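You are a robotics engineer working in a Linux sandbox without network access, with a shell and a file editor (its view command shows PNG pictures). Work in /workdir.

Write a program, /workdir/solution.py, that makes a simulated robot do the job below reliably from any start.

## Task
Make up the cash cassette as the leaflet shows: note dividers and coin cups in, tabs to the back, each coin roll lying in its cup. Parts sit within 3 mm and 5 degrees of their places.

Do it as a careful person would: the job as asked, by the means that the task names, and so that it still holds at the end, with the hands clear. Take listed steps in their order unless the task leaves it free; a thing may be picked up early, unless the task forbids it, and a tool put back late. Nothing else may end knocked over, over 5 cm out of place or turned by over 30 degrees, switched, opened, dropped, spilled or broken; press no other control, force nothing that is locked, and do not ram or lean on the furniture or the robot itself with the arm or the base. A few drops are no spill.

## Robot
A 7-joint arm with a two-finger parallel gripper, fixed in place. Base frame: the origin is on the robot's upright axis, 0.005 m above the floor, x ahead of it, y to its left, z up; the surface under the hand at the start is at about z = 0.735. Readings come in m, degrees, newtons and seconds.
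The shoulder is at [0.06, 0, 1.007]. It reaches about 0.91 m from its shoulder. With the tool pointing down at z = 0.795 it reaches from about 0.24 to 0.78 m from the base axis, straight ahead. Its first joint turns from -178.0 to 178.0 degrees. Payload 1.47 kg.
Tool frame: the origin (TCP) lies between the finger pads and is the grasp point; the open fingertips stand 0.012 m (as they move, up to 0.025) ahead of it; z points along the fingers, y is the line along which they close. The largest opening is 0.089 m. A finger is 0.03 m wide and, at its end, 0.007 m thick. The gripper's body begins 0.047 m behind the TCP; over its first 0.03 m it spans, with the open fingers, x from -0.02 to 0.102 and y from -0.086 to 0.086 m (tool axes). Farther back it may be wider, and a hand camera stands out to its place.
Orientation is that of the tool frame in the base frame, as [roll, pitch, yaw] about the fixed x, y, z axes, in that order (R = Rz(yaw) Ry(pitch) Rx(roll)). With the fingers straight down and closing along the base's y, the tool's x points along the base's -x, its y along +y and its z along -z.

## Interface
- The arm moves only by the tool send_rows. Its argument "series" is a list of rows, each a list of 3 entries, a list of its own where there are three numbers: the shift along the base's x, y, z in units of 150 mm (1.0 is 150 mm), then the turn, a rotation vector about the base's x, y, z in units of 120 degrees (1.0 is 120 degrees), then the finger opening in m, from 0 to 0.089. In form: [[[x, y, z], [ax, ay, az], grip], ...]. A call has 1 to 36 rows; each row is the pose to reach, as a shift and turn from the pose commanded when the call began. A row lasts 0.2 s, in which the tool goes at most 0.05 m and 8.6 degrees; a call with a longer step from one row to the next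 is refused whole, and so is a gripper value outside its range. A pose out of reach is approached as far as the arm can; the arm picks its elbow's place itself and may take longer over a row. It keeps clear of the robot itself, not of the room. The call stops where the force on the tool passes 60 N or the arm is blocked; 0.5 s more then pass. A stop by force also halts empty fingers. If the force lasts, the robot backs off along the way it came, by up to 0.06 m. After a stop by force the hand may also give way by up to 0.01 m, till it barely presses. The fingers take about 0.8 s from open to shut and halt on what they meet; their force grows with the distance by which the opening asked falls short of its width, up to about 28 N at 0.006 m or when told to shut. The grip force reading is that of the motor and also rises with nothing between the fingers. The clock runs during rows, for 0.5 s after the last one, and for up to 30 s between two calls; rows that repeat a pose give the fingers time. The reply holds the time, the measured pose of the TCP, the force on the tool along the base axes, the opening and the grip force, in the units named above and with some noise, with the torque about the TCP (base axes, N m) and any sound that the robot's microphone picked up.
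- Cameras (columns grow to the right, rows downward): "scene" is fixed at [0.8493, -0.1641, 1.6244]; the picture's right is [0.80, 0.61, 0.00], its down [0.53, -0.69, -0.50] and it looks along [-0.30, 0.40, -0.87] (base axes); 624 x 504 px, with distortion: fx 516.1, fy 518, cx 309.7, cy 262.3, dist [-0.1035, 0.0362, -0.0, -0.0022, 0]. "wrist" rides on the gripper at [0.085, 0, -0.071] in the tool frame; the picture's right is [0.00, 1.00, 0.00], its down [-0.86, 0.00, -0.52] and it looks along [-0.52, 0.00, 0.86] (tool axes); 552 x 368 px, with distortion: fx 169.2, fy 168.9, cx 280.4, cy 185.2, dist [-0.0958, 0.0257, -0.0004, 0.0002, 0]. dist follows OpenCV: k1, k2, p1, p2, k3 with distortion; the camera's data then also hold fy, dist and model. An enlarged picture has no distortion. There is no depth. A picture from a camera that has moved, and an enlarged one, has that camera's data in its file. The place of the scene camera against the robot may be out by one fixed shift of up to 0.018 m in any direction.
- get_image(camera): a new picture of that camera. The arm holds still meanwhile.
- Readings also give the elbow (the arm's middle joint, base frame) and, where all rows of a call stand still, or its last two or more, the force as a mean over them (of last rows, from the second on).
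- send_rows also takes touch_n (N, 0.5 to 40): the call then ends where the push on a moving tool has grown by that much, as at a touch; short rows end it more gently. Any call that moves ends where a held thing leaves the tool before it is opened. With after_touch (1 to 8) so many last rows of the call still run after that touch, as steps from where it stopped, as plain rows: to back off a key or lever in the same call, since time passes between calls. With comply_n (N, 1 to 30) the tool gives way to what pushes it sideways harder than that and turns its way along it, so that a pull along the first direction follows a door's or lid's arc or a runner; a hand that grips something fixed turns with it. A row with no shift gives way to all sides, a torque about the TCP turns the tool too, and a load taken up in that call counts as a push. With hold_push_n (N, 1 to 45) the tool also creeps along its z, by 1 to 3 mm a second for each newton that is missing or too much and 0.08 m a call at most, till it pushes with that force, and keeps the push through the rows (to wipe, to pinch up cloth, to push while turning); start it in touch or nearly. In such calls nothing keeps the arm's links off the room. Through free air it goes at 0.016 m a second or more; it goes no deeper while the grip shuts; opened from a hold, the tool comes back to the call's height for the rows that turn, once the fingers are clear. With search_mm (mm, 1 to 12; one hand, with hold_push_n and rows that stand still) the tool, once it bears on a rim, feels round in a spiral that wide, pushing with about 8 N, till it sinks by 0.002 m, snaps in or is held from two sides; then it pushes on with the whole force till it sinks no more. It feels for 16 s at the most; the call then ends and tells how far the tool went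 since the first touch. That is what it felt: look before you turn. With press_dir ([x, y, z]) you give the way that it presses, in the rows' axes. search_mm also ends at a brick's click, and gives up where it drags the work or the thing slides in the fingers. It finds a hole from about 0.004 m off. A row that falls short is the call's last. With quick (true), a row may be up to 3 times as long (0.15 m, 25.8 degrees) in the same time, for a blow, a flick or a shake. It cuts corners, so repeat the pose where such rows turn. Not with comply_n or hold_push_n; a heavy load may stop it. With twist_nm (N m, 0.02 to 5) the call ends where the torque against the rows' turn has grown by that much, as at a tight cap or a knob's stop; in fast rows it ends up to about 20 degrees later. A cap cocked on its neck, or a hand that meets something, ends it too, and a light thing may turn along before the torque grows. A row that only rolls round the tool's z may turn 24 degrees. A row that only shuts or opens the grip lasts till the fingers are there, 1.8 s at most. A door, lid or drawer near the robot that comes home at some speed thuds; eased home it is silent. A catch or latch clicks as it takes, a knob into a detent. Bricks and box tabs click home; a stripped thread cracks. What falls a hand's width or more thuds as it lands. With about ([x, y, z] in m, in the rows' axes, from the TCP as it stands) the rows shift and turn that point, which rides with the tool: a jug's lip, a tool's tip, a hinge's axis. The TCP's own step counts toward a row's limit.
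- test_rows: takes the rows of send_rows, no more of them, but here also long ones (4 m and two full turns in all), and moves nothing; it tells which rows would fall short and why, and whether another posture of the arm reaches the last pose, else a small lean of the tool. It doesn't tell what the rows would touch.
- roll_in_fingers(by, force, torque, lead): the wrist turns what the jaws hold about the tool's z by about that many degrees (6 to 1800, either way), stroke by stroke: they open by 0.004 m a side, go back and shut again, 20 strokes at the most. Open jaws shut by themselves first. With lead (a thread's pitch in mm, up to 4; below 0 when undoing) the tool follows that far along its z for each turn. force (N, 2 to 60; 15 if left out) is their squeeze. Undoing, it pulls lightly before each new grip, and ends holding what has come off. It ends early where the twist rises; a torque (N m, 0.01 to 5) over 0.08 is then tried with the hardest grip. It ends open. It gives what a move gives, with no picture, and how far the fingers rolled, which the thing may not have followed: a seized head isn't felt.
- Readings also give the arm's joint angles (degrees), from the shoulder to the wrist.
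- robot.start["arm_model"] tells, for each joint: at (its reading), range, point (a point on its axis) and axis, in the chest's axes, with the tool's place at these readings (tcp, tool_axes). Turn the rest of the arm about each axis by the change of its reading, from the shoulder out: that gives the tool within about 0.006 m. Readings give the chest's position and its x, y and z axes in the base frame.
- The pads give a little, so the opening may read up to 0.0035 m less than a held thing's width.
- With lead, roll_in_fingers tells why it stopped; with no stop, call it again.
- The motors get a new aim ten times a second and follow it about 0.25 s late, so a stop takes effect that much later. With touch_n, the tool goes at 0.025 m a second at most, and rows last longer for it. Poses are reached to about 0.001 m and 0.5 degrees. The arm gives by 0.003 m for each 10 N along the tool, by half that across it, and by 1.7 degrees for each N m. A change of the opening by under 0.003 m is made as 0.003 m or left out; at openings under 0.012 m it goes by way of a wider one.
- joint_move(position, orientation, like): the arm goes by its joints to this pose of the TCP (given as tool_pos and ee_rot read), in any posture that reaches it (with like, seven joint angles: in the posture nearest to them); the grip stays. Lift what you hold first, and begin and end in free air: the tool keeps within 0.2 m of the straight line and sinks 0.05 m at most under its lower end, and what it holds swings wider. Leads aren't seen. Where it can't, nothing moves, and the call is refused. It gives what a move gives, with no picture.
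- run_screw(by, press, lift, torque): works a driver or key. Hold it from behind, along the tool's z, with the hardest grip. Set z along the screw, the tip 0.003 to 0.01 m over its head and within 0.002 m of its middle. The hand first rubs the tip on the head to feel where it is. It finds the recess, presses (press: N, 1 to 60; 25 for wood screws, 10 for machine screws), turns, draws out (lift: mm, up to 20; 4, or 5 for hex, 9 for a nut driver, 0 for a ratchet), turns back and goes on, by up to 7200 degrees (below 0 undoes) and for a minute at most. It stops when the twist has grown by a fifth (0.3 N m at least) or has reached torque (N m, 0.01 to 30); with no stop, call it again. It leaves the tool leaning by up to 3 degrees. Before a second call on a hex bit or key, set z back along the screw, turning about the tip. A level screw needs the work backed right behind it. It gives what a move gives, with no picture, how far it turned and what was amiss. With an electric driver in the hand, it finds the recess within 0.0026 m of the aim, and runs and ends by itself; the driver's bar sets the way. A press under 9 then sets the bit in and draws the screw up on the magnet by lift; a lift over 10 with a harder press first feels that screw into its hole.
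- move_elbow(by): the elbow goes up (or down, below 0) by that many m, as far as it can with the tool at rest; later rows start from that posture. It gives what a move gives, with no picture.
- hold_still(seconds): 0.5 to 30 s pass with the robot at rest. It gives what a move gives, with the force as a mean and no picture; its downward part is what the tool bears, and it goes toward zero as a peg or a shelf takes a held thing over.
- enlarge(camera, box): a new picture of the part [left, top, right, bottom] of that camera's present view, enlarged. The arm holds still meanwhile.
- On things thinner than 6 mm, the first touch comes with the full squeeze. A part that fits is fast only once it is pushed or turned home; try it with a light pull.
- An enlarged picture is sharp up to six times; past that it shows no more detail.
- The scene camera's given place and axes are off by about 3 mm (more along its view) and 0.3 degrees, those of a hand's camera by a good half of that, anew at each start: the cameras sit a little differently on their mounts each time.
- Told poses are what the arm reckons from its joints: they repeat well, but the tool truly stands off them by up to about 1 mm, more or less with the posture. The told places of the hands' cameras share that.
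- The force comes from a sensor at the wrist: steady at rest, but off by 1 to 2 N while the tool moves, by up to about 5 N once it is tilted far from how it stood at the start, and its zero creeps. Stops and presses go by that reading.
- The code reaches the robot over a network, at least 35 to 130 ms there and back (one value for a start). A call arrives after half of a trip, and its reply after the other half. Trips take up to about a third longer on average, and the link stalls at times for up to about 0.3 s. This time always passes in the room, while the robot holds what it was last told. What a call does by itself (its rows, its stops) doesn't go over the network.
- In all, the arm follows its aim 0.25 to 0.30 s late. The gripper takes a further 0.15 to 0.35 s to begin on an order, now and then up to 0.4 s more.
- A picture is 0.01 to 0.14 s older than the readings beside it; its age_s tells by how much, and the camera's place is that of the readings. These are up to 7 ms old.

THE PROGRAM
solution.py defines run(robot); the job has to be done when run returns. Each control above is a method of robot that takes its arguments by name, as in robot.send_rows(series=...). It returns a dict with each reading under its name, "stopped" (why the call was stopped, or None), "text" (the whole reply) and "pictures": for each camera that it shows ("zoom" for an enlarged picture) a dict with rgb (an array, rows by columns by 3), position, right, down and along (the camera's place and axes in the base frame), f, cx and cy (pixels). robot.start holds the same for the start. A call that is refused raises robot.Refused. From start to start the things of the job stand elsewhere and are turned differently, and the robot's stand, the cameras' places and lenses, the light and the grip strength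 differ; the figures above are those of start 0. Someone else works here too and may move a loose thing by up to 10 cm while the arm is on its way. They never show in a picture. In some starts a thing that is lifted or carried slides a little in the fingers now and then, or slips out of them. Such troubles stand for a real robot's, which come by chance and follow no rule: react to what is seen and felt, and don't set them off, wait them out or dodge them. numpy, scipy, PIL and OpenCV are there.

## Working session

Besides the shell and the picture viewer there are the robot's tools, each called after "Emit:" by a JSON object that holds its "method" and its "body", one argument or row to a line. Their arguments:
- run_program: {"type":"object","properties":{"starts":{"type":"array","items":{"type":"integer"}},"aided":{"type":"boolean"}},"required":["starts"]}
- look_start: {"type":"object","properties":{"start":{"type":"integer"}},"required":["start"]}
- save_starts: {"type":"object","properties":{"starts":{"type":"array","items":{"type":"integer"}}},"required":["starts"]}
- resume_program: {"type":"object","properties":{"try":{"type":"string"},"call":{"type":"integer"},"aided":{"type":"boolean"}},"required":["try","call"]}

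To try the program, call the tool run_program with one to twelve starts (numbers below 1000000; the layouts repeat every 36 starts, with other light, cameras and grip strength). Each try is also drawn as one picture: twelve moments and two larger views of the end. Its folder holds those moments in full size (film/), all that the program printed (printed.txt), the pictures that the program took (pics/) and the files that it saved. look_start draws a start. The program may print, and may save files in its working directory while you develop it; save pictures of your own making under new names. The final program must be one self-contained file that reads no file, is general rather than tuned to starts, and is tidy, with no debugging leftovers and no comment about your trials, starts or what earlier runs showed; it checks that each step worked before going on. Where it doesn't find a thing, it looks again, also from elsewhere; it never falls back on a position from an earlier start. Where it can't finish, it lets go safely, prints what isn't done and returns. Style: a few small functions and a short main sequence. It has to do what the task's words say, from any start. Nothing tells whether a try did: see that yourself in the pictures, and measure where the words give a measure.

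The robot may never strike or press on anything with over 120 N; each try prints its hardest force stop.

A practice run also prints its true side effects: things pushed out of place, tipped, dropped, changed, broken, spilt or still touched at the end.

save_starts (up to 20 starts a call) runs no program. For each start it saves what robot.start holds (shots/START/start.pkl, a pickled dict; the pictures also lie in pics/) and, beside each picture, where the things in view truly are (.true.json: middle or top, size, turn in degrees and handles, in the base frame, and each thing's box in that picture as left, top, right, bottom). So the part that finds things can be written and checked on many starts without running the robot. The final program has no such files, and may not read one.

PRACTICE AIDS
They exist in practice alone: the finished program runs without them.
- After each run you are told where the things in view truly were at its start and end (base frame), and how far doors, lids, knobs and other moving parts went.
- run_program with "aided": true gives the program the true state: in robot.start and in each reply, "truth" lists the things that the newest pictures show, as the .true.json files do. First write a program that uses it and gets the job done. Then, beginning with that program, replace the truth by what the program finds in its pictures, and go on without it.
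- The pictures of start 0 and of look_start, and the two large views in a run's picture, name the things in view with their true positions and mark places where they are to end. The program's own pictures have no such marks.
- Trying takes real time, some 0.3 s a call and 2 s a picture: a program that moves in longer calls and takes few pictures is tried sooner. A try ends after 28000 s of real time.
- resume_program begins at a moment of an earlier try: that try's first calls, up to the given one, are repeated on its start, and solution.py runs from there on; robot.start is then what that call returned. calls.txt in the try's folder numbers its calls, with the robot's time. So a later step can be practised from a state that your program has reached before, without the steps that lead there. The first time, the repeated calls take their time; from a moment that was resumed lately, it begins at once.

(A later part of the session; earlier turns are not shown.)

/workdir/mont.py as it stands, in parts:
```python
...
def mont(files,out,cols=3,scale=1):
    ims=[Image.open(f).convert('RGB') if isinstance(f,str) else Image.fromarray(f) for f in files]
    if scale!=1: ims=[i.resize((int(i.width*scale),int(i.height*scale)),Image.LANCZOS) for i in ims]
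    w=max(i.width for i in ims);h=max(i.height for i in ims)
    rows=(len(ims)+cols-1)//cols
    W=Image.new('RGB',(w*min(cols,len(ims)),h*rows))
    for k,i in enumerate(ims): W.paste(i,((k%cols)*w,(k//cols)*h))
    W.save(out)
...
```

```bash
cd /workdir && ls -la && cat main.py
```

```text
total 104
drwxr-xr-x  7 agent agent  4096 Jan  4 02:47 .
drwxr-xr-x 22 root  root   4096 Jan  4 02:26 ..
-rw-r--r--  1 agent agent  1515 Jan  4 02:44 col.py
-rw-r--r--  1 agent agent  1360 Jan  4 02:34 dev.py
-rw-r--r--  1 agent agent  2337 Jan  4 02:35 explib.py
-rw-r--r--  1 agent agent   920 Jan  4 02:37 fit2.py
-rw-r--r--  1 agent agent  1641 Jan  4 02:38 fit3.py
-rw-r--r--  1 agent agent  1238 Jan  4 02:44 fit4.py
-rw-r--r--  1 agent agent  2468 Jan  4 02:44 fit5.py
-rw-r--r--  1 agent agent  1975 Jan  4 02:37 fitcas.py
-rw-r--r--  1 agent agent 20156 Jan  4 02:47 main.py
-rw-r--r--  1 agent agent   595 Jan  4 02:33 mont.py
drwxr-xr-x  2 agent agent  4096 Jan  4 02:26 pics
drwxr-xr-x 18 agent agent  4096 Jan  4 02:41 runs
-rw-r--r--  1 agent agent  5207 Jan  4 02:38 shapefit.py
drwxr-xr-x 38 agent agent  4096 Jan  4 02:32 shots
-rw-r--r--  1 agent agent  3206 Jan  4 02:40 solution.py
drwxr-xr-x  3 agent agent  4096 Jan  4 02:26 start0
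-rw-r--r--  1 agent agent   610 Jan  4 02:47 t1.py
drwxr-xr-x  2 agent agent  4096 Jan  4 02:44 v
"""Make up the cash cassette: note dividers, then coin cups, then coin rolls.

Things are found by colour and measured by fitting their edges in the hand camera's pictures.
Lengths are in mm, angles in degrees, poses are 4x4 matrices in the robot's base frame.
A thing's own axes are x to the right, y to the back and z up.
"""
import itertools
from dataclasses import dataclass

import cv2
import numpy as np
from numpy.linalg import inv, norm
from scipy.spatial.transform import Rotation

# Left to right as in the leaflet: name, colour, roll diameter, roll length.
COINS = [("2 euro", "purple", 26.2, 56.0), ("1 euro", "yellow", 23.7, 59.3),
         ("50 cent", "green", 24.7, 96.2), ("20 cent", "orange", 22.7, 86.6),
         ("10 cent", "blue", 20.2, 78.2), ("5 cent", "red", 21.7, 84.5),
         ("2 cent", "grey", 19.2, 84.5), ("1 cent", "white", 16.7, 84.5)]
# Hue, its spread and the least saturation.
HUES = {"purple": (266, 25, 0.22), "yellow": (46, 14, 0.48), "green": (126, 26, 0.25),
        "orange": (21, 11, 0.52), "blue": (217, 20, 0.28), "red": (357, 15, 0.42),
        "teal": (176, 22, 0.25)}
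SHOULDER = np.array([60.0, 0.0, 1007.0])
CAMERA = np.array([85.0, 0.0, -71.0])
CAMERA_TILT = 31
TABLE_GUESS = 740
UP = np.array([0.0, 0.0, 1.0])
# How freely a fit may shift (mm), turn (degrees) and resize (fraction) a thing.
RESTING = (20, 20, 1.0, 0.3, 0.3, 20, 0)
LOOSE = (20, 20, 5, 4, 4, 20, 0)
HELD = (10, 10, 2, 3, 3, 15, 0)
UNSIZED = (30, 30, 15, 0, 0, 20, 0.05)


class Trouble(Exception):
    """A step did not go as planned."""


# ---------------------------------------------------------------- geometry

def shift(x=0.0, y=0.0, z=0.0):
    pose = np.eye(4)
    pose[:3, 3] = x, y, z
    return pose


def turn(x=0.0, y=0.0, z=0.0):
    pose = np.eye(4)
    pose[:3, :3] = Rotation.from_rotvec([x, y, z], degrees=True).as_matrix()
    return pose


def apply(pose, points):
    return np.asarray(points) @ pose[:3, :3].T + pose[:3, 3]


def unit(vectors):
    return vectors / (norm(vectors, axis=-1, keepdims=True) + 1e-12)


def turn_between(a, b):
    return Rotation.from_matrix(b[:3, :3] @ a[:3, :3].T).as_rotvec(degrees=True)


def close_to(a, b, mm, degrees):
    return norm(a[:3, 3] - b[:3, 3]) < mm and norm(turn_between(a, b)) < degrees


def bearing(vector):
    return np.degrees(np.arctan2(vector[1], vector[0]))


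def wrap(angle):
    return (angle + 180) % 360 - 180


def grid(*axes):
    return np.array(list(itertools.product(*axes)), float)


class Solid:
    """A set of oriented boxes."""

    def __init__(self, centres, axes, halves):
        self.centres, self.axes, self.halves = centres, axes, halves

    @staticmethod
    def of(spans, scale=1.0):
        spans = np.array(spans, float).reshape(-1, 3, 2) * scale
        return Solid(spans.mean(2), np.tile(np.eye(3), (len(spans), 1, 1)), np.ptp(spans, axis=2) / 2)

    @staticmethod
    def join(solids):
        return Solid(*map(np.concatenate, zip(*[(s.centres, s.axes, s.halves) for s in solids])))

    def at(self, pose, grow=0.0):
        size = norm(pose[:3, 0])
        return Solid(apply(pose, self.centres), self.axes @ pose[:3, :3].T / size, self.halves * size + grow)

    def corners(self):
        return (self.centres[:, None] + grid(*[(-1, 1)] * 3) * self.halves[:, None] @ self.axes).reshape(-1, 3)

    def hides(self, points, eye):
        """Which of the points have a box between themselves and the eye."""
        start = np.einsum("bij,bj->bi", self.axes, eye - self.centres)
        rays = np.einsum("bij,pj->pbi", self.axes, points - eye) + 1e-9
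        a, b = (-self.halves - start) / rays, (self.halves - start) / rays
        enter, leave = np.minimum(a, b).max(2), np.maximum(a, b).min(2)
        return ((enter < leave) & (enter > 0) & (enter < 1)).any(1)

    def gap(self, other, most=30.0):
        """Clearance to another solid along separating axes; negative where they overlap."""
        apart = other.centres - self.centres[:, None]
        spans = [np.einsum("bi,bij->bj", s.halves, abs(s.axes)) for s in (self, other)]
        i, j = np.nonzero((abs(apart) - spans[0][:, None] - spans[1]).max(2) < most)
        a, b = self.axes[i], other.axes[j]
        axes = unit(np.concatenate([a, b, np.cross(a[:, :, None], b[:, None]).reshape(-1, 9, 3) + 1e-6], 1))
        gaps = (abs(axes @ apart[i, j, :, None]) - abs(axes @ a.transpose(0, 2, 1)) @ self.halves[i, :, None]
                - abs(axes @ b.transpose(0, 2, 1)) @ other.halves[j, :, None])
        return gaps.max(1).min(initial=most)


# ---------------------------------------------------------------- shapes

def chain(*points):
    return list(zip(points, points[1:]))


def outline(x0, x1, y0, y1, z):
    return chain((x0, y0, z), (x1, y0, z), (x1, y1, z), (x0, y1, z), (x0, y0, z))


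def uprights(xs, ys, z0, z1):
    return [((x, y, z0), (x, y, z1)) for x in xs for y in ys]


class Shape:
    """Boxes for contact and hiding, points on edges for measuring, the body's half size for finding."""

    def __init__(self, boxes, edges, half, scale, spacing=2.5):
        self.solid, self.half = Solid.of(boxes, scale), np.array(half) * scale
        samples = []
        for a, b in np.array(edges, float) * scale:
            count = max(1, int(norm(b - a) / spacing))
            samples += [(a + (b - a) * (k + 0.5) / count, unit(b - a)) for k in range(count)]
        self.samples = np.array(samples)

    def edges(self, eye):
        """Edge points in sight of the eye and the edges' directions there, in the shape's own axes."""
        shown = ~self.solid.at(np.eye(4), -0.3).hides(self.samples[:, 0], eye)
        return self.samples[shown, 0], self.samples[shown, 1]

    def tidy(self, pose):
        return pose


class Roll(Shape):
    """A cylinder along y, whose outline depends on the viewpoint."""

    def __init__(self, diameter, length, scale):
        r, end = diameter / 2, length / 2
        boxes = [(-r, r, -end, end, -0.6 * r, 0.6 * r), (-0.6 * r, 0.6 * r, -end, end, -r, r)]
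        super().__init__(boxes, [], (r, end, r), scale)

    def edges(self, eye):
        r, end = self.half[:2]
        facing = np.arctan2(eye[2], eye[0])
        side = np.arccos(min(1.0, r / np.hypot(eye[0], eye[2])))
        sides = grid((facing - side, facing + side), np.linspace(2 - end, end - 2, 30))
        ends = grid(facing + side * np.linspace(-0.7, 0.7, 14), (0.4 - end, end - 0.4))
        ends[:, 0] += np.pi * (eye[1] * np.sign(ends[:, 1]) > end)
        angle, y = np.vstack([sides, ends]).T
        around = np.c_[-np.sin(angle), 0 * y, np.cos(angle)]
        around[:len(sides)] = 0, 1, 0
        return np.c_[r * np.cos(angle), y, r * np.sin(angle)], around

    def tidy(self, pose):
        """The same pose, spun about the roll's axis so that z points up."""
        return pose @ turn(y=np.degrees(np.arctan2(pose[2, 0], pose[2, 2])))


def cassette_shape(scale):
    boxes = [(-210, 210, -97, 97, 0, 6), (-210, 210, 91, 97, 0, 55), (-210, 210, -97, -89, 0, 24.5),
             (-210, 210, 19, 25, 0, 24.5)]
    edges = outline(-210, 210, -97, 97, 1) + outline(-202, 202, 25, 91, 6)
    edges += outline(-202, 202, -89.7, 19, 24.7) + chain((-202, 25, 24.5), (202, 25, 24.5))
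    edges += chain((-210, 25, 24.5), (-210, -97, 24.5), (210, -97, 24.5), (210, 25, 24.5))
    for x, y in ((210, 97), (202, 91)):
        edges += chain((-x, 25, 26), (-x, 25, 55), (-x, y, 55), (x, y, 55), (x, 25, 55), (x, 25, 26))
    for x in (-206, 206):
        boxes += [(x - 4, x + 4, -97, 25, 0, 24.5), (x - 4, x + 4, 25, 97, 0, 55)]
    for x in range(-153, 154, 51):
        boxes.append((x - 2, x + 2, -89, 19, 0, 18.5))
        edges += outline(x - 2, x + 2, -88, 18, 18.5)
    for x, y in grid((-106.9, -97.1, -4.9, 4.9, 97.1, 106.9), (30, 86)):
        boxes.append((x - 2.5, x + 2.5, y - 5, y + 5, 0, 24))
        edges += outline(x - 2.5, x + 2.5, y - 5, y + 5, 24)
    return Shape(boxes, edges, (210, 97, 0), scale, spacing=4.5)


def cup_shape(scale):
    boxes = [(-23, 23, -53.5, 53.5, -15, -11), (-23, -20, -53.5, 53.5, -15, 15), (20, 23, -53.5, 53.5, -15, 15),
             (-23, 23, -53.5, -50.5, -15, 15), (-23, 23, 50.5, 53.5, -15, 15), (-18, 18, 50.5, 53.5, 14, 33)]
    edges = outline(-22.9, 22.9, -53.4, 53.4, 15) + outline(-20.1, 20.1, -50.6, 50.6, 15)
    edges += outline(-23, 23, -53.5, 53.5, -14) + outline(-17.8, 17.8, 50.6, 53.4, 32.8)
    edges += uprights((-23, 23), (-53.5, 53.5), -14, 15) + uprights((-18, 18), (50.6, 53.4), 15, 32)
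    return Shape(boxes, edges, (23, 53.5, 15), scale)


def divider_shape(scale):
    profile = [(-32, -33), (-32, 26), (-23, 35), (23, 35), (32, 26), (32, -33)]
    boxes = [(-2, 2, -32, 32, -35, 26), (-2, 2, -27.5, 27.5, 0, 30.5), (-2, 2, -23, 23, 0, 35)]
    edges = [((-2, y, z), (2, y, z)) for y, z in profile[1:-1]] * 3 + [((0, -31, -35), (0, 31, -35))]
    for x in (-2, 2):
        edges += chain(*[(x, y, z) for y, z in profile])
    return Shape(boxes, edges, (2, 32, 35), scale, spacing=1.7)


def fingertip(opening):
    """How far the fingertips stand ahead of the TCP; they swing on 55 mm links."""
    return np.sqrt(55 ** 2 - (opening / 2 - 9) ** 2) - 30


def hand_solid(opening):
    """Fingers, links, body, camera and wrist, in the tool's axes."""
    boxes = [(-22, 22, -53, 53, -80, -47), (-38, 38, -53, 53, -200, -80),
             (66, 104, -15, 15, -95, -47), (-100, 100, -100, 100, -290, -200)]
    tip = fingertip(opening)
    finger = [(13, 0, 7, 4, 0), (16, 0, 7, 44, 3), (9.5, 7, 13.5, 44, 7), (15, 2, 22, 62, 42), (8, 2, 42, 100, 56)]
    for side, (x, y0, y1, z0, z1) in itertools.product((-1, 1), finger):
        boxes.append((-x, x, side * (opening / 2 + y0), side * (opening / 2 + y1), tip - z0, tip - z1))
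    return Solid.of(boxes)


# ---------------------------------------------------------------- parts and their grasps

def pointing_down(tilt):
    """Tool axes with the fingers closing along x and leaning by tilt towards y, the camera on the y side."""
    return turn(x=tilt) @ turn(z=90) @ turn(x=180)


@dataclass(eq=False)
class Grasp:
    tool: np.ndarray
    width: float
    cost: float


def pinches(edge, width, depth, offsets, best_tilt, cost, offset_cost=0.05):
    """Grasps reaching depth below the y axis of the frame edge, at many tilts and from both sides."""
    grasps = []
    for side, tilt, offset in itertools.product((0, 180), (-45, -30, -15, 0, 15, 30, 38, 45, 52, 58), offsets):
        lean = np.radians(tilt)
        corner = 12 * abs(np.sin(lean)) + 4 - 4 * np.cos(lean)
        tip = shift(0, offset + np.clip(tilt / 4, -8, 8), corner - depth)
        tool = edge @ turn(z=side) @ tip @ pointing_down(tilt) @ shift(z=-fingertip(width))
        grasps.append(Grasp(tool, width, cost + abs(tilt - best_tilt) / 15 + abs(offset) * offset_cost))
    return grasps


def cup_grasps(s):
    along = np.array([0, -12, 12, -24, 24]) * s
    grasps = pinches(shift(z=15 * s), 46 * s, 10, along, 15, 2)
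    for x in (-21.5 * s, 21.5 * s):
        grasps += pinches(shift(x, 0, 15 * s), 3 * s, 14 * s, along, 30, 0)
    grasps += pinches(shift(0, -52 * s, 15 * s) @ turn(z=90), 3 * s, 12, (0,), 0, 4)
    return grasps + pinches(shift(0, 52 * s, 33 * s) @ turn(z=90), 3 * s, 15 * s, (0,), 0, 5)


def divider_grasps(s):
    return pinches(shift(z=35 * s), 4 * s, 28, (0, -8, -16), 30, 0)


def roll_grasps(roll):
    return pinches(np.eye(4), 2 * roll.half[0], 5.5, (0, -6, 6, -12, 12), 0, 0, offset_cost=0.15)


@dataclass(eq=False)
class Thing:
    name: str
    colour: str
    shape: Shape
    rest: float = 0.0
    seat: np.ndarray = None
    entry: float = 0.0
    grasps: list = ()
    pose: np.ndarray = None
    placed: bool = False

    def solid(self, grow=0.0):
        return self.shape.solid.at(self.pose, grow)


def make_parts(s):
    """The parts at scale s, in the leaflet's order."""
    dividers = [Thing(f"note divider {k + 1}", "teal", divider_shape(s), 39 * s,
                      shift(102 * (k - 1) * s, 58 * s, 41 * s), 50 * s, divider_grasps(s)) for k in range(3)]
    cups, rolls, grasps = [], [], cup_grasps(s)
    for k, (name, colour, diameter, length) in enumerate(COINS):
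        bay, roll = shift(51 * (k - 3.5) * s, -35 * s), Roll(diameter, length, s)
        cups.append(Thing(f"{name} cup", colour, cup_shape(s), 15 * s, bay @ shift(z=21 * s), 20 * s, grasps))
        rolls.append(Thing(f"{name} roll", colour, roll, roll.half[0], bay @ shift(z=10 * s + roll.half[0]),
                           26 * s, roll_grasps(roll)))
    return dividers, cups, rolls


# ---------------------------------------------------------------- vision

def sample(image, pixels):
    flat = pixels.reshape(-1, pixels.shape[-2], 2).astype(np.float32)
    parts = [cv2.remap(image, flat[k:k + 30000], None, cv2.INTER_LINEAR) for k in range(0, len(flat), 30000)]
    return np.concatenate(parts).reshape(pixels.shape[:-1] + image.shape[2:])


def ramp(values, low, high):
    return np.clip((values - low) / (high - low), 0, 1)


class View:
    """An undistorted picture, its camera and the hand as it stood."""

    def __init__(self, picture, hand, eye_error=0.0):
        self.rgb = cv2.GaussianBlur(picture["rgb"].astype(np.float32), (0, 0), 0.7)
        self.tone = np.log(self.rgb + 30)
        self.eye = np.array(picture["position"]) * 1000 - eye_error
        self.axes = np.array([picture[key] for key in ("right", "down", "along")])
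        self.f, self.centre = picture["f"], np.array([picture["cx"], picture["cy"]])
        self.size, self.hand = np.array(self.rgb.shape[1::-1]), hand

    def project(self, points):
        local = (points - self.eye) @ self.axes.T
        return local[..., :2] / np.maximum(local[..., 2:], 1) * self.f + self.centre

    def at_height(self, pixels, z):
        rays = np.c_[(pixels - self.centre) / self.f, np.ones(len(pixels))] @ self.axes
        return self.eye + rays * (z - self.eye[2]) / np.minimum(rays[:, 2:], -1e-3)

    def shows(self, points, blockers):
        pixels = self.project(points)
        shown = ((pixels > 4) & (pixels < self.size - 5)).all(1)
        if blockers:
            shown[shown] = ~Solid.join(blockers).hides(points[shown], self.eye)
        return shown

    def silhouette(self, solid):
        mask = np.zeros(self.rgb.shape[:2], np.uint8)
        for corners in solid.corners().reshape(-1, 8, 3):
            if ((corners - self.eye) @ self.axes[2]).min() > 5:
                cv2.fillConvexPoly(mask, cv2.convexHull(self.project(corners).round().astype(np.int32)), 1)
        return mask > 0

    def across_edges(self, points, directions, reach):
        """Contrast at whole pixels across each edge, and the pixels it crosses per mm that its point moves."""
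        pixels = self.project(points)
        along = unit(self.project(points + 0.1 * directions) - pixels)
        across = along[:, ::-1] * [-1, 1]
        line = pixels[:, None] + across[:, None] * np.arange(-reach - 0.5, reach + 1)[:, None]
        line = np.clip([line + k * along[:, None] for k in (-1.5, 0, 1.5)], 0, self.size - 1)
        contrast = norm(np.diff(sample(self.tone, line).mean(0), axis=1), axis=2)
        inward = -((pixels - self.centre) * across).sum(1) / self.f
        depth = (points - self.eye) @ self.axes[2]
        return contrast, np.c_[across, inward] @ self.axes * (self.f / depth)[:, None]


def edge_evidence(shape, pose, views, blockers, axes, reach):
    """Contrast across the visible edges, and how they move with a shift, turn and resizing in these axes."""
    contrasts, slopes = [np.zeros((0, 2 * reach + 1))], [np.zeros((0, 7))]
    for view in views:
        points, directions = shape.edges(apply(inv(pose), view.eye))
        points, directions = apply(pose, points), directions @ pose[:3, :3].T
        shown = view.shows(points, blockers + view.hand)
        if shown.any():
            contrast, lever = view.across_edges(points[shown], directions[shown], reach)
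            arm = points[shown] - pose[:3, 3]
            contrasts.append(contrast)
            slopes.append(np.c_[lever @ axes, np.radians(np.cross(arm, lever) @ axes), (lever * arm).sum(1)])
    return np.vstack(contrasts), np.vstack(slopes)


def best_jump(contrast, slopes, free):
    """The change of three pose values that lays the most edges on contrast."""
    reach = contrast.shape[1] // 2
    every = slice(None, None, 1 + len(slopes) // 300)
    steps = np.mgrid[(slice(-reach + 2, reach - 1),) * 3].reshape(3, -1).T
    jumps = steps / (abs(slopes[:, free]).max(0) + 1e-6)
    columns = np.clip(np.rint(slopes[every, free] @ jumps.T).astype(int) + reach, 0, 2 * reach)
    merit = np.take_along_axis((contrast / (contrast + 0.12))[every], columns, 1).mean(0)
    change = np.zeros(7)
    change[free] = jumps[np.argmax(merit - 0.0005 * norm(steps, axis=1))]
    return change


def nearest_edges(contrast):
    """For each profile, the offset in pixels of the contrast peak near its middle, and its clearness."""
    offsets = np.arange(1, contrast.shape[1] - 1) - contrast.shape[1] // 2
    left, middle, right = contrast[:, :-2], contrast[:, 1:-1], contrast[:, 2:]
    peaks = middle * ((middle >= left) & (middle > right))
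    pick = np.arange(len(peaks)), (np.sqrt(peaks) * np.exp(-offsets ** 2 / 6)).argmax(1)
    fine = 0.5 * (left - right)[pick] / np.minimum((left + right - 2 * middle)[pick], -1e-6)
    return offsets[pick[1]] + np.clip(fine, -1, 1), ramp(peaks[pick], 0.012, 0.05)


def fit(shape, pose, views, freedom, blockers=(), axes=np.eye(3), searches=([0, 1, 5],)):
    """Lay the shape's edges on the pictures'. Returns the pose and the share of its edges that match."""
    freedom, total, support = np.array(freedom, float), np.zeros(7), 0.0
    for free in list(searches) + [None] * 6:
        contrast, slopes = edge_evidence(shape, pose, views, list(blockers), axes, 11 if free else 4)
        if len(contrast) < 25:
            return pose, 0.0
        if free:
            change = best_jump(contrast, slopes, free)
        else:
            offsets, clear = nearest_edges(contrast)
            support = np.mean(clear * ramp(abs(offsets), 1.5, 0.7))
            weights = clear / (1 + offsets ** 2) ** 2 * min(1.0, 150 / len(clear))
            scaled = slopes * freedom
            step = np.linalg.solve(scaled.T * weights @ scaled + np.eye(7), scaled.T @ (weights * offsets) - total)
            total, change = total + step, step * freedom
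        moved = turn(*axes @ change[3:6]) @ pose @ np.diag([1 + change[6]] * 3 + [1])
        moved[:3, 3] = pose[:3, 3] + axes @ change[:3]
        pose = moved
    return pose, support


def cover(shape, places, turns, view, likeness):
    """How well the shape fills a patch of its colour, for every place and turn."""
    inside = grid((-0.7, 0, 0.7), np.linspace(-0.9, 0.9, 5), (-0.5, 0.8)) * shape.half
    ring = grid(np.linspace(-1, 1, 5), np.linspace(-1, 1, 5), (0,))
    ring = ring[abs(ring).max(1) == 1] * (shape.half + 0.15 * shape.half.max() + 3)
    points = places[:, None, None] + np.vstack([inside, ring]) @ turns[:, :3, :3].transpose(0, 2, 1)
    values = sample(likeness, view.project(points))
    return values[..., :len(inside)].mean(2) - 0.7 * values[..., len(inside):].mean(2)


def guesses(shape, view, likeness, z, count=3):
    """The likeliest upright poses at height z, each a good way from the others."""
    stride = max(1, round(0.08 * shape.half.max() * view.f / (view.eye[2] - z)))
    likeness = cv2.blur(likeness.astype(np.float32), (3, 3))
    places = view.at_height(np.argwhere(likeness[::stride, ::stride] > 0.3)[:, ::-1] * stride, z)
    places = places[norm(places - SHOULDER, axis=1) < 1100]
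    if not len(places):
        return []
    places = places[::1 + len(places) // 2500]
    turns = np.array([turn(z=angle) for angle in range(0, 180, 10)])
    merit, found = cover(shape, places, turns, view, likeness), []
    while len(found) < count and merit.max() > 0.15:
        i, j = np.unravel_index(merit.argmax(), merit.shape)
        found.append((shift(*places[i]) @ turns[j], merit[i, j]))
        merit[norm(places - places[i], axis=1) < 0.6 * shape.half.max()] = 0
    return found
```

```bash
cd /workdir; echo ------; cat dev.py; echo ------; cat mont.py; echo ------; cat explib.py; echo -----; cat fit5.py
```

```text
------
import json,pickle,numpy as np,cv2,glob,os
from PIL import Image
def start(s): return pickle.load(open(f'/workdir/shots/{s}/start.pkl','rb'))
def truth(s):
    T={}
    for c in ['scene','wrist']:
        for t in json.load(open(f'/workdir/shots/{s}/pics/000_{c}.true.json'))['things']: T[t['name']]=t
    return T
def loadpic(f):
    p=json.load(open(f[:-4]+'.json'))
    for k in ('position','right','down','along','dist'):
        if k in p: p[k]=np.array(p[k],float)
    p['rgb']=np.array(Image.open(f).convert('RGB'))
    return p
def KD(p): return np.array([[p['f'],0,p['cx']],[0,p.get('fy',p['f']),p['cy']],[0,0,1.]]),np.array(p.get('dist',np.zeros(5)),float)
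def Rc(p): return np.array([p['right'],p['down'],p['along']])
def proj(p,X):
    X=np.asarray(X,float);c=(X-p['position'])@Rc(p).T
    x=c[...,0]/c[...,2];y=c[...,1]/c[...,2]
    K,d=KD(p);r=x*x+y*y;g=1+d[0]*r+d[1]*r*r
    xd=x*g+2*d[2]*x*y+d[3]*(r+2*x*x);yd=y*g+d[2]*(r+2*y*y)+2*d[3]*x*y
    return np.stack([K[0,0]*xd+K[0,2],K[1,1]*yd+K[1,2]],-1)
def ray(p,px):
    K,d=KD(p);n=cv2.undistortPoints(np.asarray(px,float).reshape(-1,1,2),K,d).reshape(-1,2)
    return np.c_[n,np.ones(len(n))]@Rc(p)
def onz(p,px,z):
    r=ray(p,px);return p['position']+r*((z-p['position'][2])/r[:,2:3])
def Rz(a):
    a=np.radians(a);return np.array([[np.cos(a),-np.sin(a),0],[np.sin(a),np.cos(a),0],[0,0,1]])
------
import sys
from PIL import Image
def mont(files,out,cols=3,scale=1):
    ims=[Image.open(f).convert('RGB') if isinstance(f,str) else Image.fromarray(f) for f in files]
    if scale!=1: ims=[i.resize((int(i.width*scale),int(i.height*scale)),Image.LANCZOS) for i in ims]
    w=max(i.width for i in ims);h=max(i.height for i in ims)
    rows=(len(ims)+cols-1)//cols
    W=Image.new('RGB',(w*min(cols,len(ims)),h*rows))
    for k,i in enumerate(ims): W.paste(i,((k%cols)*w,(k//cols)*h))
    W.save(out)
if __name__=='__main__':
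    mont(sys.argv[4:],sys.argv[1],int(sys.argv[2]),float(sys.argv[3]))
------
import numpy as np, pickle
from scipy.spatial.transform import Rotation as Rot
def Rz(a): return Rot.from_euler('z',a,degrees=True).as_matrix()
def tool(yaw,tilt):
    t=np.radians(tilt)
    z=np.array([0,np.sin(t),-np.cos(t)]);x=np.array([0,np.cos(t),np.sin(t)])
    return Rz(yaw)@np.column_stack([x,np.cross(z,x),z])
CAM=np.array([0.085,0,-0.071])
class Arm:
    def __init__(s,robot):
        s.r=robot;s.take(robot.start);s.p,s.R=s.mp,s.mR;s.g=robot.start['gripper_width'];s.log=[]
    def take(s,r):
        s.last=r;s.mp=np.array(r['tool_pos']);s.mR=Rot.from_euler('xyz',r['ee_rot'],degrees=True).as_matrix()
    def go(s,p=None,R=None,g=None,step=0.04,hold=0,**kw):
        p=s.p if p is None else np.array(p,float);R=s.R if R is None else R;g=s.g if g is None else g
        d=p-s.p;w=Rot.from_matrix(R@s.R.T).as_rotvec(degrees=True)
        n=int(max(1,np.ceil(np.linalg.norm(d)/step),np.ceil(np.linalg.norm(w)/8)))
        rows=[[list(d*k/n/0.15),list(w*k/n/120),g] for k in range(1,n+1)]
        rows+=[rows[-1]]*hold
        r=s.r.send_rows(series=rows,**kw);s.take(r);s.g=g
        print('go',np.round(p,4),'err',np.round((s.mp-p)*1000,1),np.round(Rot.from_matrix(s.mR@R.T).as_rotvec(degrees=True),2),r['stopped'],r['joint angles'],r['contact_force'],r['gripper_width'],r['clock'],list(r['pictures']))
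        if r['stopped']: s.p,s.R=s.mp,s.mR;print(r['text'])
        else: s.p,s.R=p,R
        return r
    def cam(s,c,R,**kw): return s.go(np.array(c)-R@CAM,R,**kw)
    def pic(s,box=None,cam='wrist'):
        r=s.r.enlarge(camera=cam,box=box) if box is not None else s.r.get_image(camera=cam)
        p=list(r['pictures'].values())[0];p=dict(p);p['tool_p']=s.mp;p['tool_R']=s.mR;p['truth']=r.get('truth');p['cam']=cam;p['grip']=s.last['gripper_width'];p['q']=s.last['joint angles']
        s.log.append(p);return r
    def zoom(s,k,cx=280,cy=185):
        return s.pic([cx-276/k,cy-184/k,cx+276/k,cy+184/k])
    def save(s): pickle.dump(s.log,open('log.pkl','wb'))
def proj(p,X):
    c=(np.asarray(X)-p['position'])@np.array([p['right'],p['down'],p['along']]).T
    x=c[0]/c[2];y=c[1]/c[2];d=p['dist'];r=x*x+y*y;g=1+d[0]*r+d[1]*r*r
    return np.array([p['f']*x*g+p['cx'],p['fy']*y*g+p['cy']])
def szoom(a,X,k):
    u,v=proj(a.r.start['pictures']['scene'],X)
    return a.pic([u-312/k,v-252/k,u+312/k,v+252/k],'scene')
-----
from shapefit import *
import glob,dev
cal=pickle.load(open('v/cal.pkl','rb'))
def tip(g): return 12+np.sqrt(55**2-(g/2-9.035)**2)-42.04
def finger(q):
    g=q['g'];t=tip(g)+q['dz'];E=[];B=[];X,T,r=q['X'],q['T'],4
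    for s in(-1,1):
        y0=s*(g/2+q['y0']);y1=s*(g/2+T);y2=s*(g/2+q['T2']);t2=t-q['b']
        E+=[((X,y1,t-r),(X,y1,t-16)),((X-.6,y0,t-q['e']),(X-.6,y1,t-q['e'])),((X-r,y0,t),(-X+r,y0,t)),((-X,y0,t-r),(-X,y0,t-30))]
        E+=[((q['X2'],y2,t2-8),(q['X2'],y2,t2-30))]
    return E,B
ims=[];rows=[]
for f,c in cal.items():
    L=pickle.load(open(f,'rb'));p=L[5];p['held']=1
    w={k:v for k,v in c.items() if k[:5]=='wrist'}
    sh=dict(dz=0,X=15,T=6,T2=12.5,y0=0,e=2)
    F=Fit([p],finger,dict(x=0,y=0,z=0,yaw=0,s=1,g=p['grip']*1e3,b=7,X2=9,**sh,**w),dict(**{k:1e-3 for k in w},y=1,**{k:1.5 for k in sh}),step=.7,hand=False)
    for r in(10,8,6,5,4,3,2):F.step(r,thr=3)
    rows.append([F.par[k] for k in ['y',*sh]]);print(f[5:16],np.round(rows[-1],2))
    if len(ims)<2: F.draw(f'v/t{len(ims)}.png',[0],k=1.5);ims.append(f'v/t{len(ims)}.png')
print(['y',*sh],np.median(rows,0))
mont(ims,'v/a.png',2)
def divider(q):
    V,H,c,t=q['V'],q['H'],q['c'],q['t'];E=[]
    pr=[(-V,14),(-V,H-c),(-V+c,H),(V-c,H),(V,H-c),(V,14)]
    for s in(-1,1): E+=poly([(s*t,v,h) for v,h in pr])
    E+=[((-t,v,h),(t,v,h)) for v,h in pr[1:-1]]
    return E,[(-t,t,-V,V,0,H-c),(-t,t,-V+c,V-c,0,H)]
def rack(q):
    U,V,H=q['U'],q['V'],q['H']
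    return rect(-U,U,-V,V,H)+rect(-U,U,-V,V,0)+[((u,v,0),(u,v,H)) for u in(-U,U) for v in(-V,V)],[(-U,U,-V,V,0,H)]+[(-3,3,v-33,v+33,0,76) for v in(-100,0,100)]
from fit3 import A,B,S,lock,cal as c7
c7=dict(c7);c7['wrist2']-=3.9
R=np.array([S[9][k] for k in('right','down','along')]);e=R@[0,0,3.9]
for k in range(3): c7[f'scene{k}']+=e[k]
pics=[A[8],A[10],A[12],B[7],S[9],S[10]];n={f'n{i}_{k}':.5 for i in range(len(pics)) for k in range(3)}
for xy in((747,115),(805.3,204.7),(863.6,294.5)):
    sh=dict(V=32,H=70,c=8,t=2)
    F=Fit(pics,divider,dict(x=xy[0],y=xy[1],z=751.5,yaw=-33,ry=0,s=1.07,**sh,**c7),dict(x=2,y=2,ry=1,yaw=1,**lock,**n,**{k:2 for k in sh}),step=1.5)
    for r in(10,8,6,5,4,3,3,2,2):F.step(r)
    print({k:round(F.par[k],2) for k in['x','y','yaw','ry',*sh]})
sh=dict(U=12,V=144,H=14)
F=Fit(pics,rack,dict(x=805,y=204.7,z=747.3,yaw=-33,s=1.07,**sh,**c7),dict(x=2,y=2,yaw=1,**lock,**n,**{k:3 for k in sh}),step=2)
for r in(10,8,6,5,4,3,3,2,2):F.step(r)
print({k:round(F.par[k],2) for k in['x','y','yaw',*sh]})
```

View /workdir/start0/pics/000_scene.png

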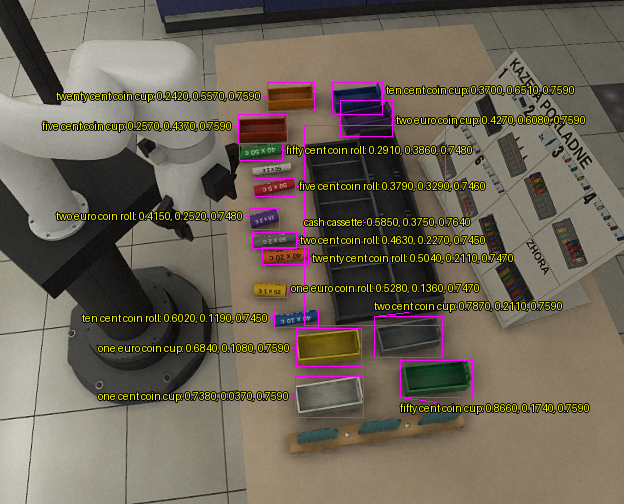

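```bash
cd /workdir && cat solution.py; cat t1.py; cat col.py; ls runs; python3 -c "
import pickle,glob
from mont import mont
f=sorted(glob.glob('runs/007_*/log.pkl'))
print(f)
L=pickle.load(open(f[1],'rb'))
print(L[1].keys())
mont([p['rgb'] for p in L],'v/a.png',3)
"
```

```text
import numpy as np, pickle
from scipy.spatial.transform import Rotation as Rot
def Rz(a): return Rot.from_euler('z',a,degrees=True).as_matrix()
def tool(yaw,tilt):
    t=np.radians(tilt)
    z=np.array([0,np.sin(t),-np.cos(t)]);x=np.array([0,np.cos(t),np.sin(t)])
    return Rz(yaw)@np.column_stack([x,np.cross(z,x),z])
CAM=np.array([0.085,0,-0.071])
class Arm:
    def __init__(s,robot):
        s.r=robot;s.take(robot.start);s.p,s.R=s.mp,s.mR;s.g=robot.start['gripper_width'];s.log=[]
    def take(s,r):
        s.last=r;s.mp=np.array(r['tool_pos']);s.mR=Rot.from_euler('xyz',r['ee_rot'],degrees=True).as_matrix()
    def go(s,p=None,R=None,g=None,step=0.04,hold=0,**kw):
        p=s.p if p is None else np.array(p,float);R=s.R if R is None else R;g=s.g if g is None else g
        d=p-s.p;w=Rot.from_matrix(R@s.R.T).as_rotvec(degrees=True)
        n=int(max(1,np.ceil(np.linalg.norm(d)/step),np.ceil(np.linalg.norm(w)/8)))
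        rows=[[list(d*k/n/0.15),list(w*k/n/120),g] for k in range(1,n+1)]
        rows+=[rows[-1]]*hold
        r=s.r.send_rows(series=rows,**kw);s.take(r);s.g=g
        print('go',np.round(p,4),'err',np.round((s.mp-p)*1000,1),np.round(Rot.from_matrix(s.mR@R.T).as_rotvec(degrees=True),2),r['stopped'],r['joint angles'],r['contact_force'],r['gripper_width'],r['clock'],list(r['pictures']))
        if r['stopped']: s.p,s.R=s.mp,s.mR;print(r['text'])
        else: s.p,s.R=p,R
        return r
    def cam(s,c,R,**kw): return s.go(np.array(c)-R@CAM,R,**kw)
    def pic(s,box=None,cam='wrist'):
        r=s.r.enlarge(camera=cam,box=box) if box is not None else s.r.get_image(camera=cam)
        p=list(r['pictures'].values())[0];p=dict(p);p['tool_p']=s.mp;p['tool_R']=s.mR;p['truth']=r.get('truth');p['cam']=cam;p['grip']=s.last['gripper_width'];p['q']=s.last['joint angles']
        s.log.append(p);return r
    def zoom(s,k,cx=280,cy=185):
        return s.pic([cx-276/k,cy-184/k,cx+276/k,cy+184/k])
    def save(s): pickle.dump(s.log,open('log.pkl','wb'))
def proj(p,X):
    c=(np.asarray(X)-p['position'])@np.array([p['right'],p['down'],p['along']]).T
    x=c[0]/c[2];y=c[1]/c[2];d=p['dist'];r=x*x+y*y;g=1+d[0]*r+d[1]*r*r
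    return np.array([p['f']*x*g+p['cx'],p['fy']*y*g+p['cy']])
def szoom(a,X,k):
    u,v=proj(a.r.start['pictures']['scene'],X)
    return a.pic([u-312/k,v-252/k,u+312/k,v+252/k],'scene')
def run(robot):
    a=Arm(robot);T={t['name']:t for t in robot.start['truth']}
    c=T['cash cassette'];yaw=c['yaw'];o=np.array([*c['centre'][:2],c['foot_top_z'][0]])
    W=lambda u,v,h:o+Rz(yaw)@np.array([u,v,h])
    R=tool(yaw,31)
    try:
        a.cam(W(0,-0.2,0.42),R)
        r=robot.move_elbow(by=0.2);print(r['text']);a.take(r)
        a.pic();a.pic([80,0,480,266])
        a.cam(W(-0.3,-0.2,0.42),R);a.pic([80,0,480,266])
        a.cam(W(0.32,-0.2,0.42),R);a.pic([80,0,480,266])
        a.cam(W(0.1,-0.15,0.2),R,g=0.04);a.pic([80,0,480,266]);a.pic([190,170,370,290])
        a.cam(W(0.0,-0.05,0.25),R,g=0.089);a.pic([80,0,480,266])
        a.cam(W(0.0,-0.1,0.25),tool(yaw+90,10));a.pic([80,0,480,266])
        a.cam(W(0.0,-0.1,0.25),tool(yaw,10))
        a.cam(W(0.0,-0.1,0.25),tool(yaw-90,10));a.pic([80,0,480,266])
    finally: a.save()
    print('\n'*3000)
from main import *
import dev,pickle,time
from mont import mont
def undist(p):
    K,d=dev.KD(p);q=dict(p);N=K.copy();N[1,1]=N[0,0];q['rgb']=cv2.undistort(p['rgb'],K,d,None,N);return q
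sh=cassette_shape(1)
for s in range(36):
    v=View(undist(dev.start(s)['pictures']['scene']),[]);c=dev.truth(s)['cash cassette']
    t=time.time()
    val=v.rgb.max(2);lk=ramp(val/np.percentile(val,70),0.65,0.5)
    G=guesses(sh,v,lk,TABLE_GUESS+25)
    print(s,[(np.round(g[:2,3]-np.array(c['centre'][:2])*1000).tolist(),round((bearing(g[:3,0])-c['yaw']+90)%180-90),round(float(m),2)) for g,m in G],round(time.time()-t,2))
from dev import *
np.set_printoptions(precision=2,suppress=True,linewidth=200)
cal=pickle.load(open('v/cal.pkl','rb'))
def pix(p,c,size,yaw,k=.7):
    C=np.array([[x,y,z] for x in(-k,k) for y in(-k,k) for z in(-.3,.1)])*size/2@Rz(yaw).T+c
    m=np.zeros(p['rgb'].shape[:2],np.uint8);a=proj(p,C)
    if a.min()<0 or a[:,0].max()>550 or a[:,1].max()>290: return None
    cv2.fillConvexPoly(m,cv2.convexHull(a.astype(np.int32)),1);return p['rgb'][m>0].astype(np.float32)
S={}
for f in cal:
    L=pickle.load(open(f,'rb'));T={t['name']:t for t in L[0]['truth']};c=T['cash cassette']
    ref=pix(L[1],np.array(c['centre']),np.array(c['size']),c['yaw']).mean(0)
    body=L[0]['rgb'][325:360,220:340].reshape(-1,3).mean(0)
    print(f[5:16],ref,ref/ref.mean(),body,body/body.mean(),end=' ')
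    for p in L[2:4]:
        tb=np.median(pix(p,np.array(c['centre'])+Rz(c['yaw'])@[0,-.125,-.03],np.array([.1,.02,0]),c['yaw']),0)/ref*ref.mean()
        hsv=lambda x:cv2.cvtColor(np.float32(x).reshape(1,-1,3),cv2.COLOR_RGB2HSV)[0]
        print(hsv(tb)[0],end='')
        for n,t in T.items():
            x=pix(p,np.array(t['centre']),np.array(t['size']),t['yaw'])
            if x is None: continue
            h=np.median(hsv(x/ref*ref.mean()),0) if 'five' not in n else hsv(np.median(x/ref*ref.mean(),0))[0]
            if h[0]>330:h[0]-=360
            S.setdefault(n,[]).append([h[0],h[1],h[2]/tb.mean(),h[2]/ref.mean()])
    print()
for n in sorted(S): a=np.array(S[n]);print(n.ljust(24),a.min(0),np.median(a,0),a.max(0))
003_start7
004_start7
005_start7
006_start7
007_start36
007_start37
007_start39
007_start40
007_start41
007_start42
007_start45
007_start49
007_start54
007_start62
007_start65
007_start70
['runs/007_start36/log.pkl', 'runs/007_start37/log.pkl', 'runs/007_start39/log.pkl', 'runs/007_start40/log.pkl', 'runs/007_start41/log.pkl', 'runs/007_start42/log.pkl', 'runs/007_start45/log.pkl', 'runs/007_start49/log.pkl', 'runs/007_start54/log.pkl', 'runs/007_start62/log.pkl', 'runs/007_start65/log.pkl', 'runs/007_start70/log.pkl']
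dict_keys(['position', 'right', 'down', 'along', 'f', 'cx', 'cy', 'age_s', 'rgb', 'tool_p', 'tool_R', 'truth', 'cam', 'grip', 'q'])
```

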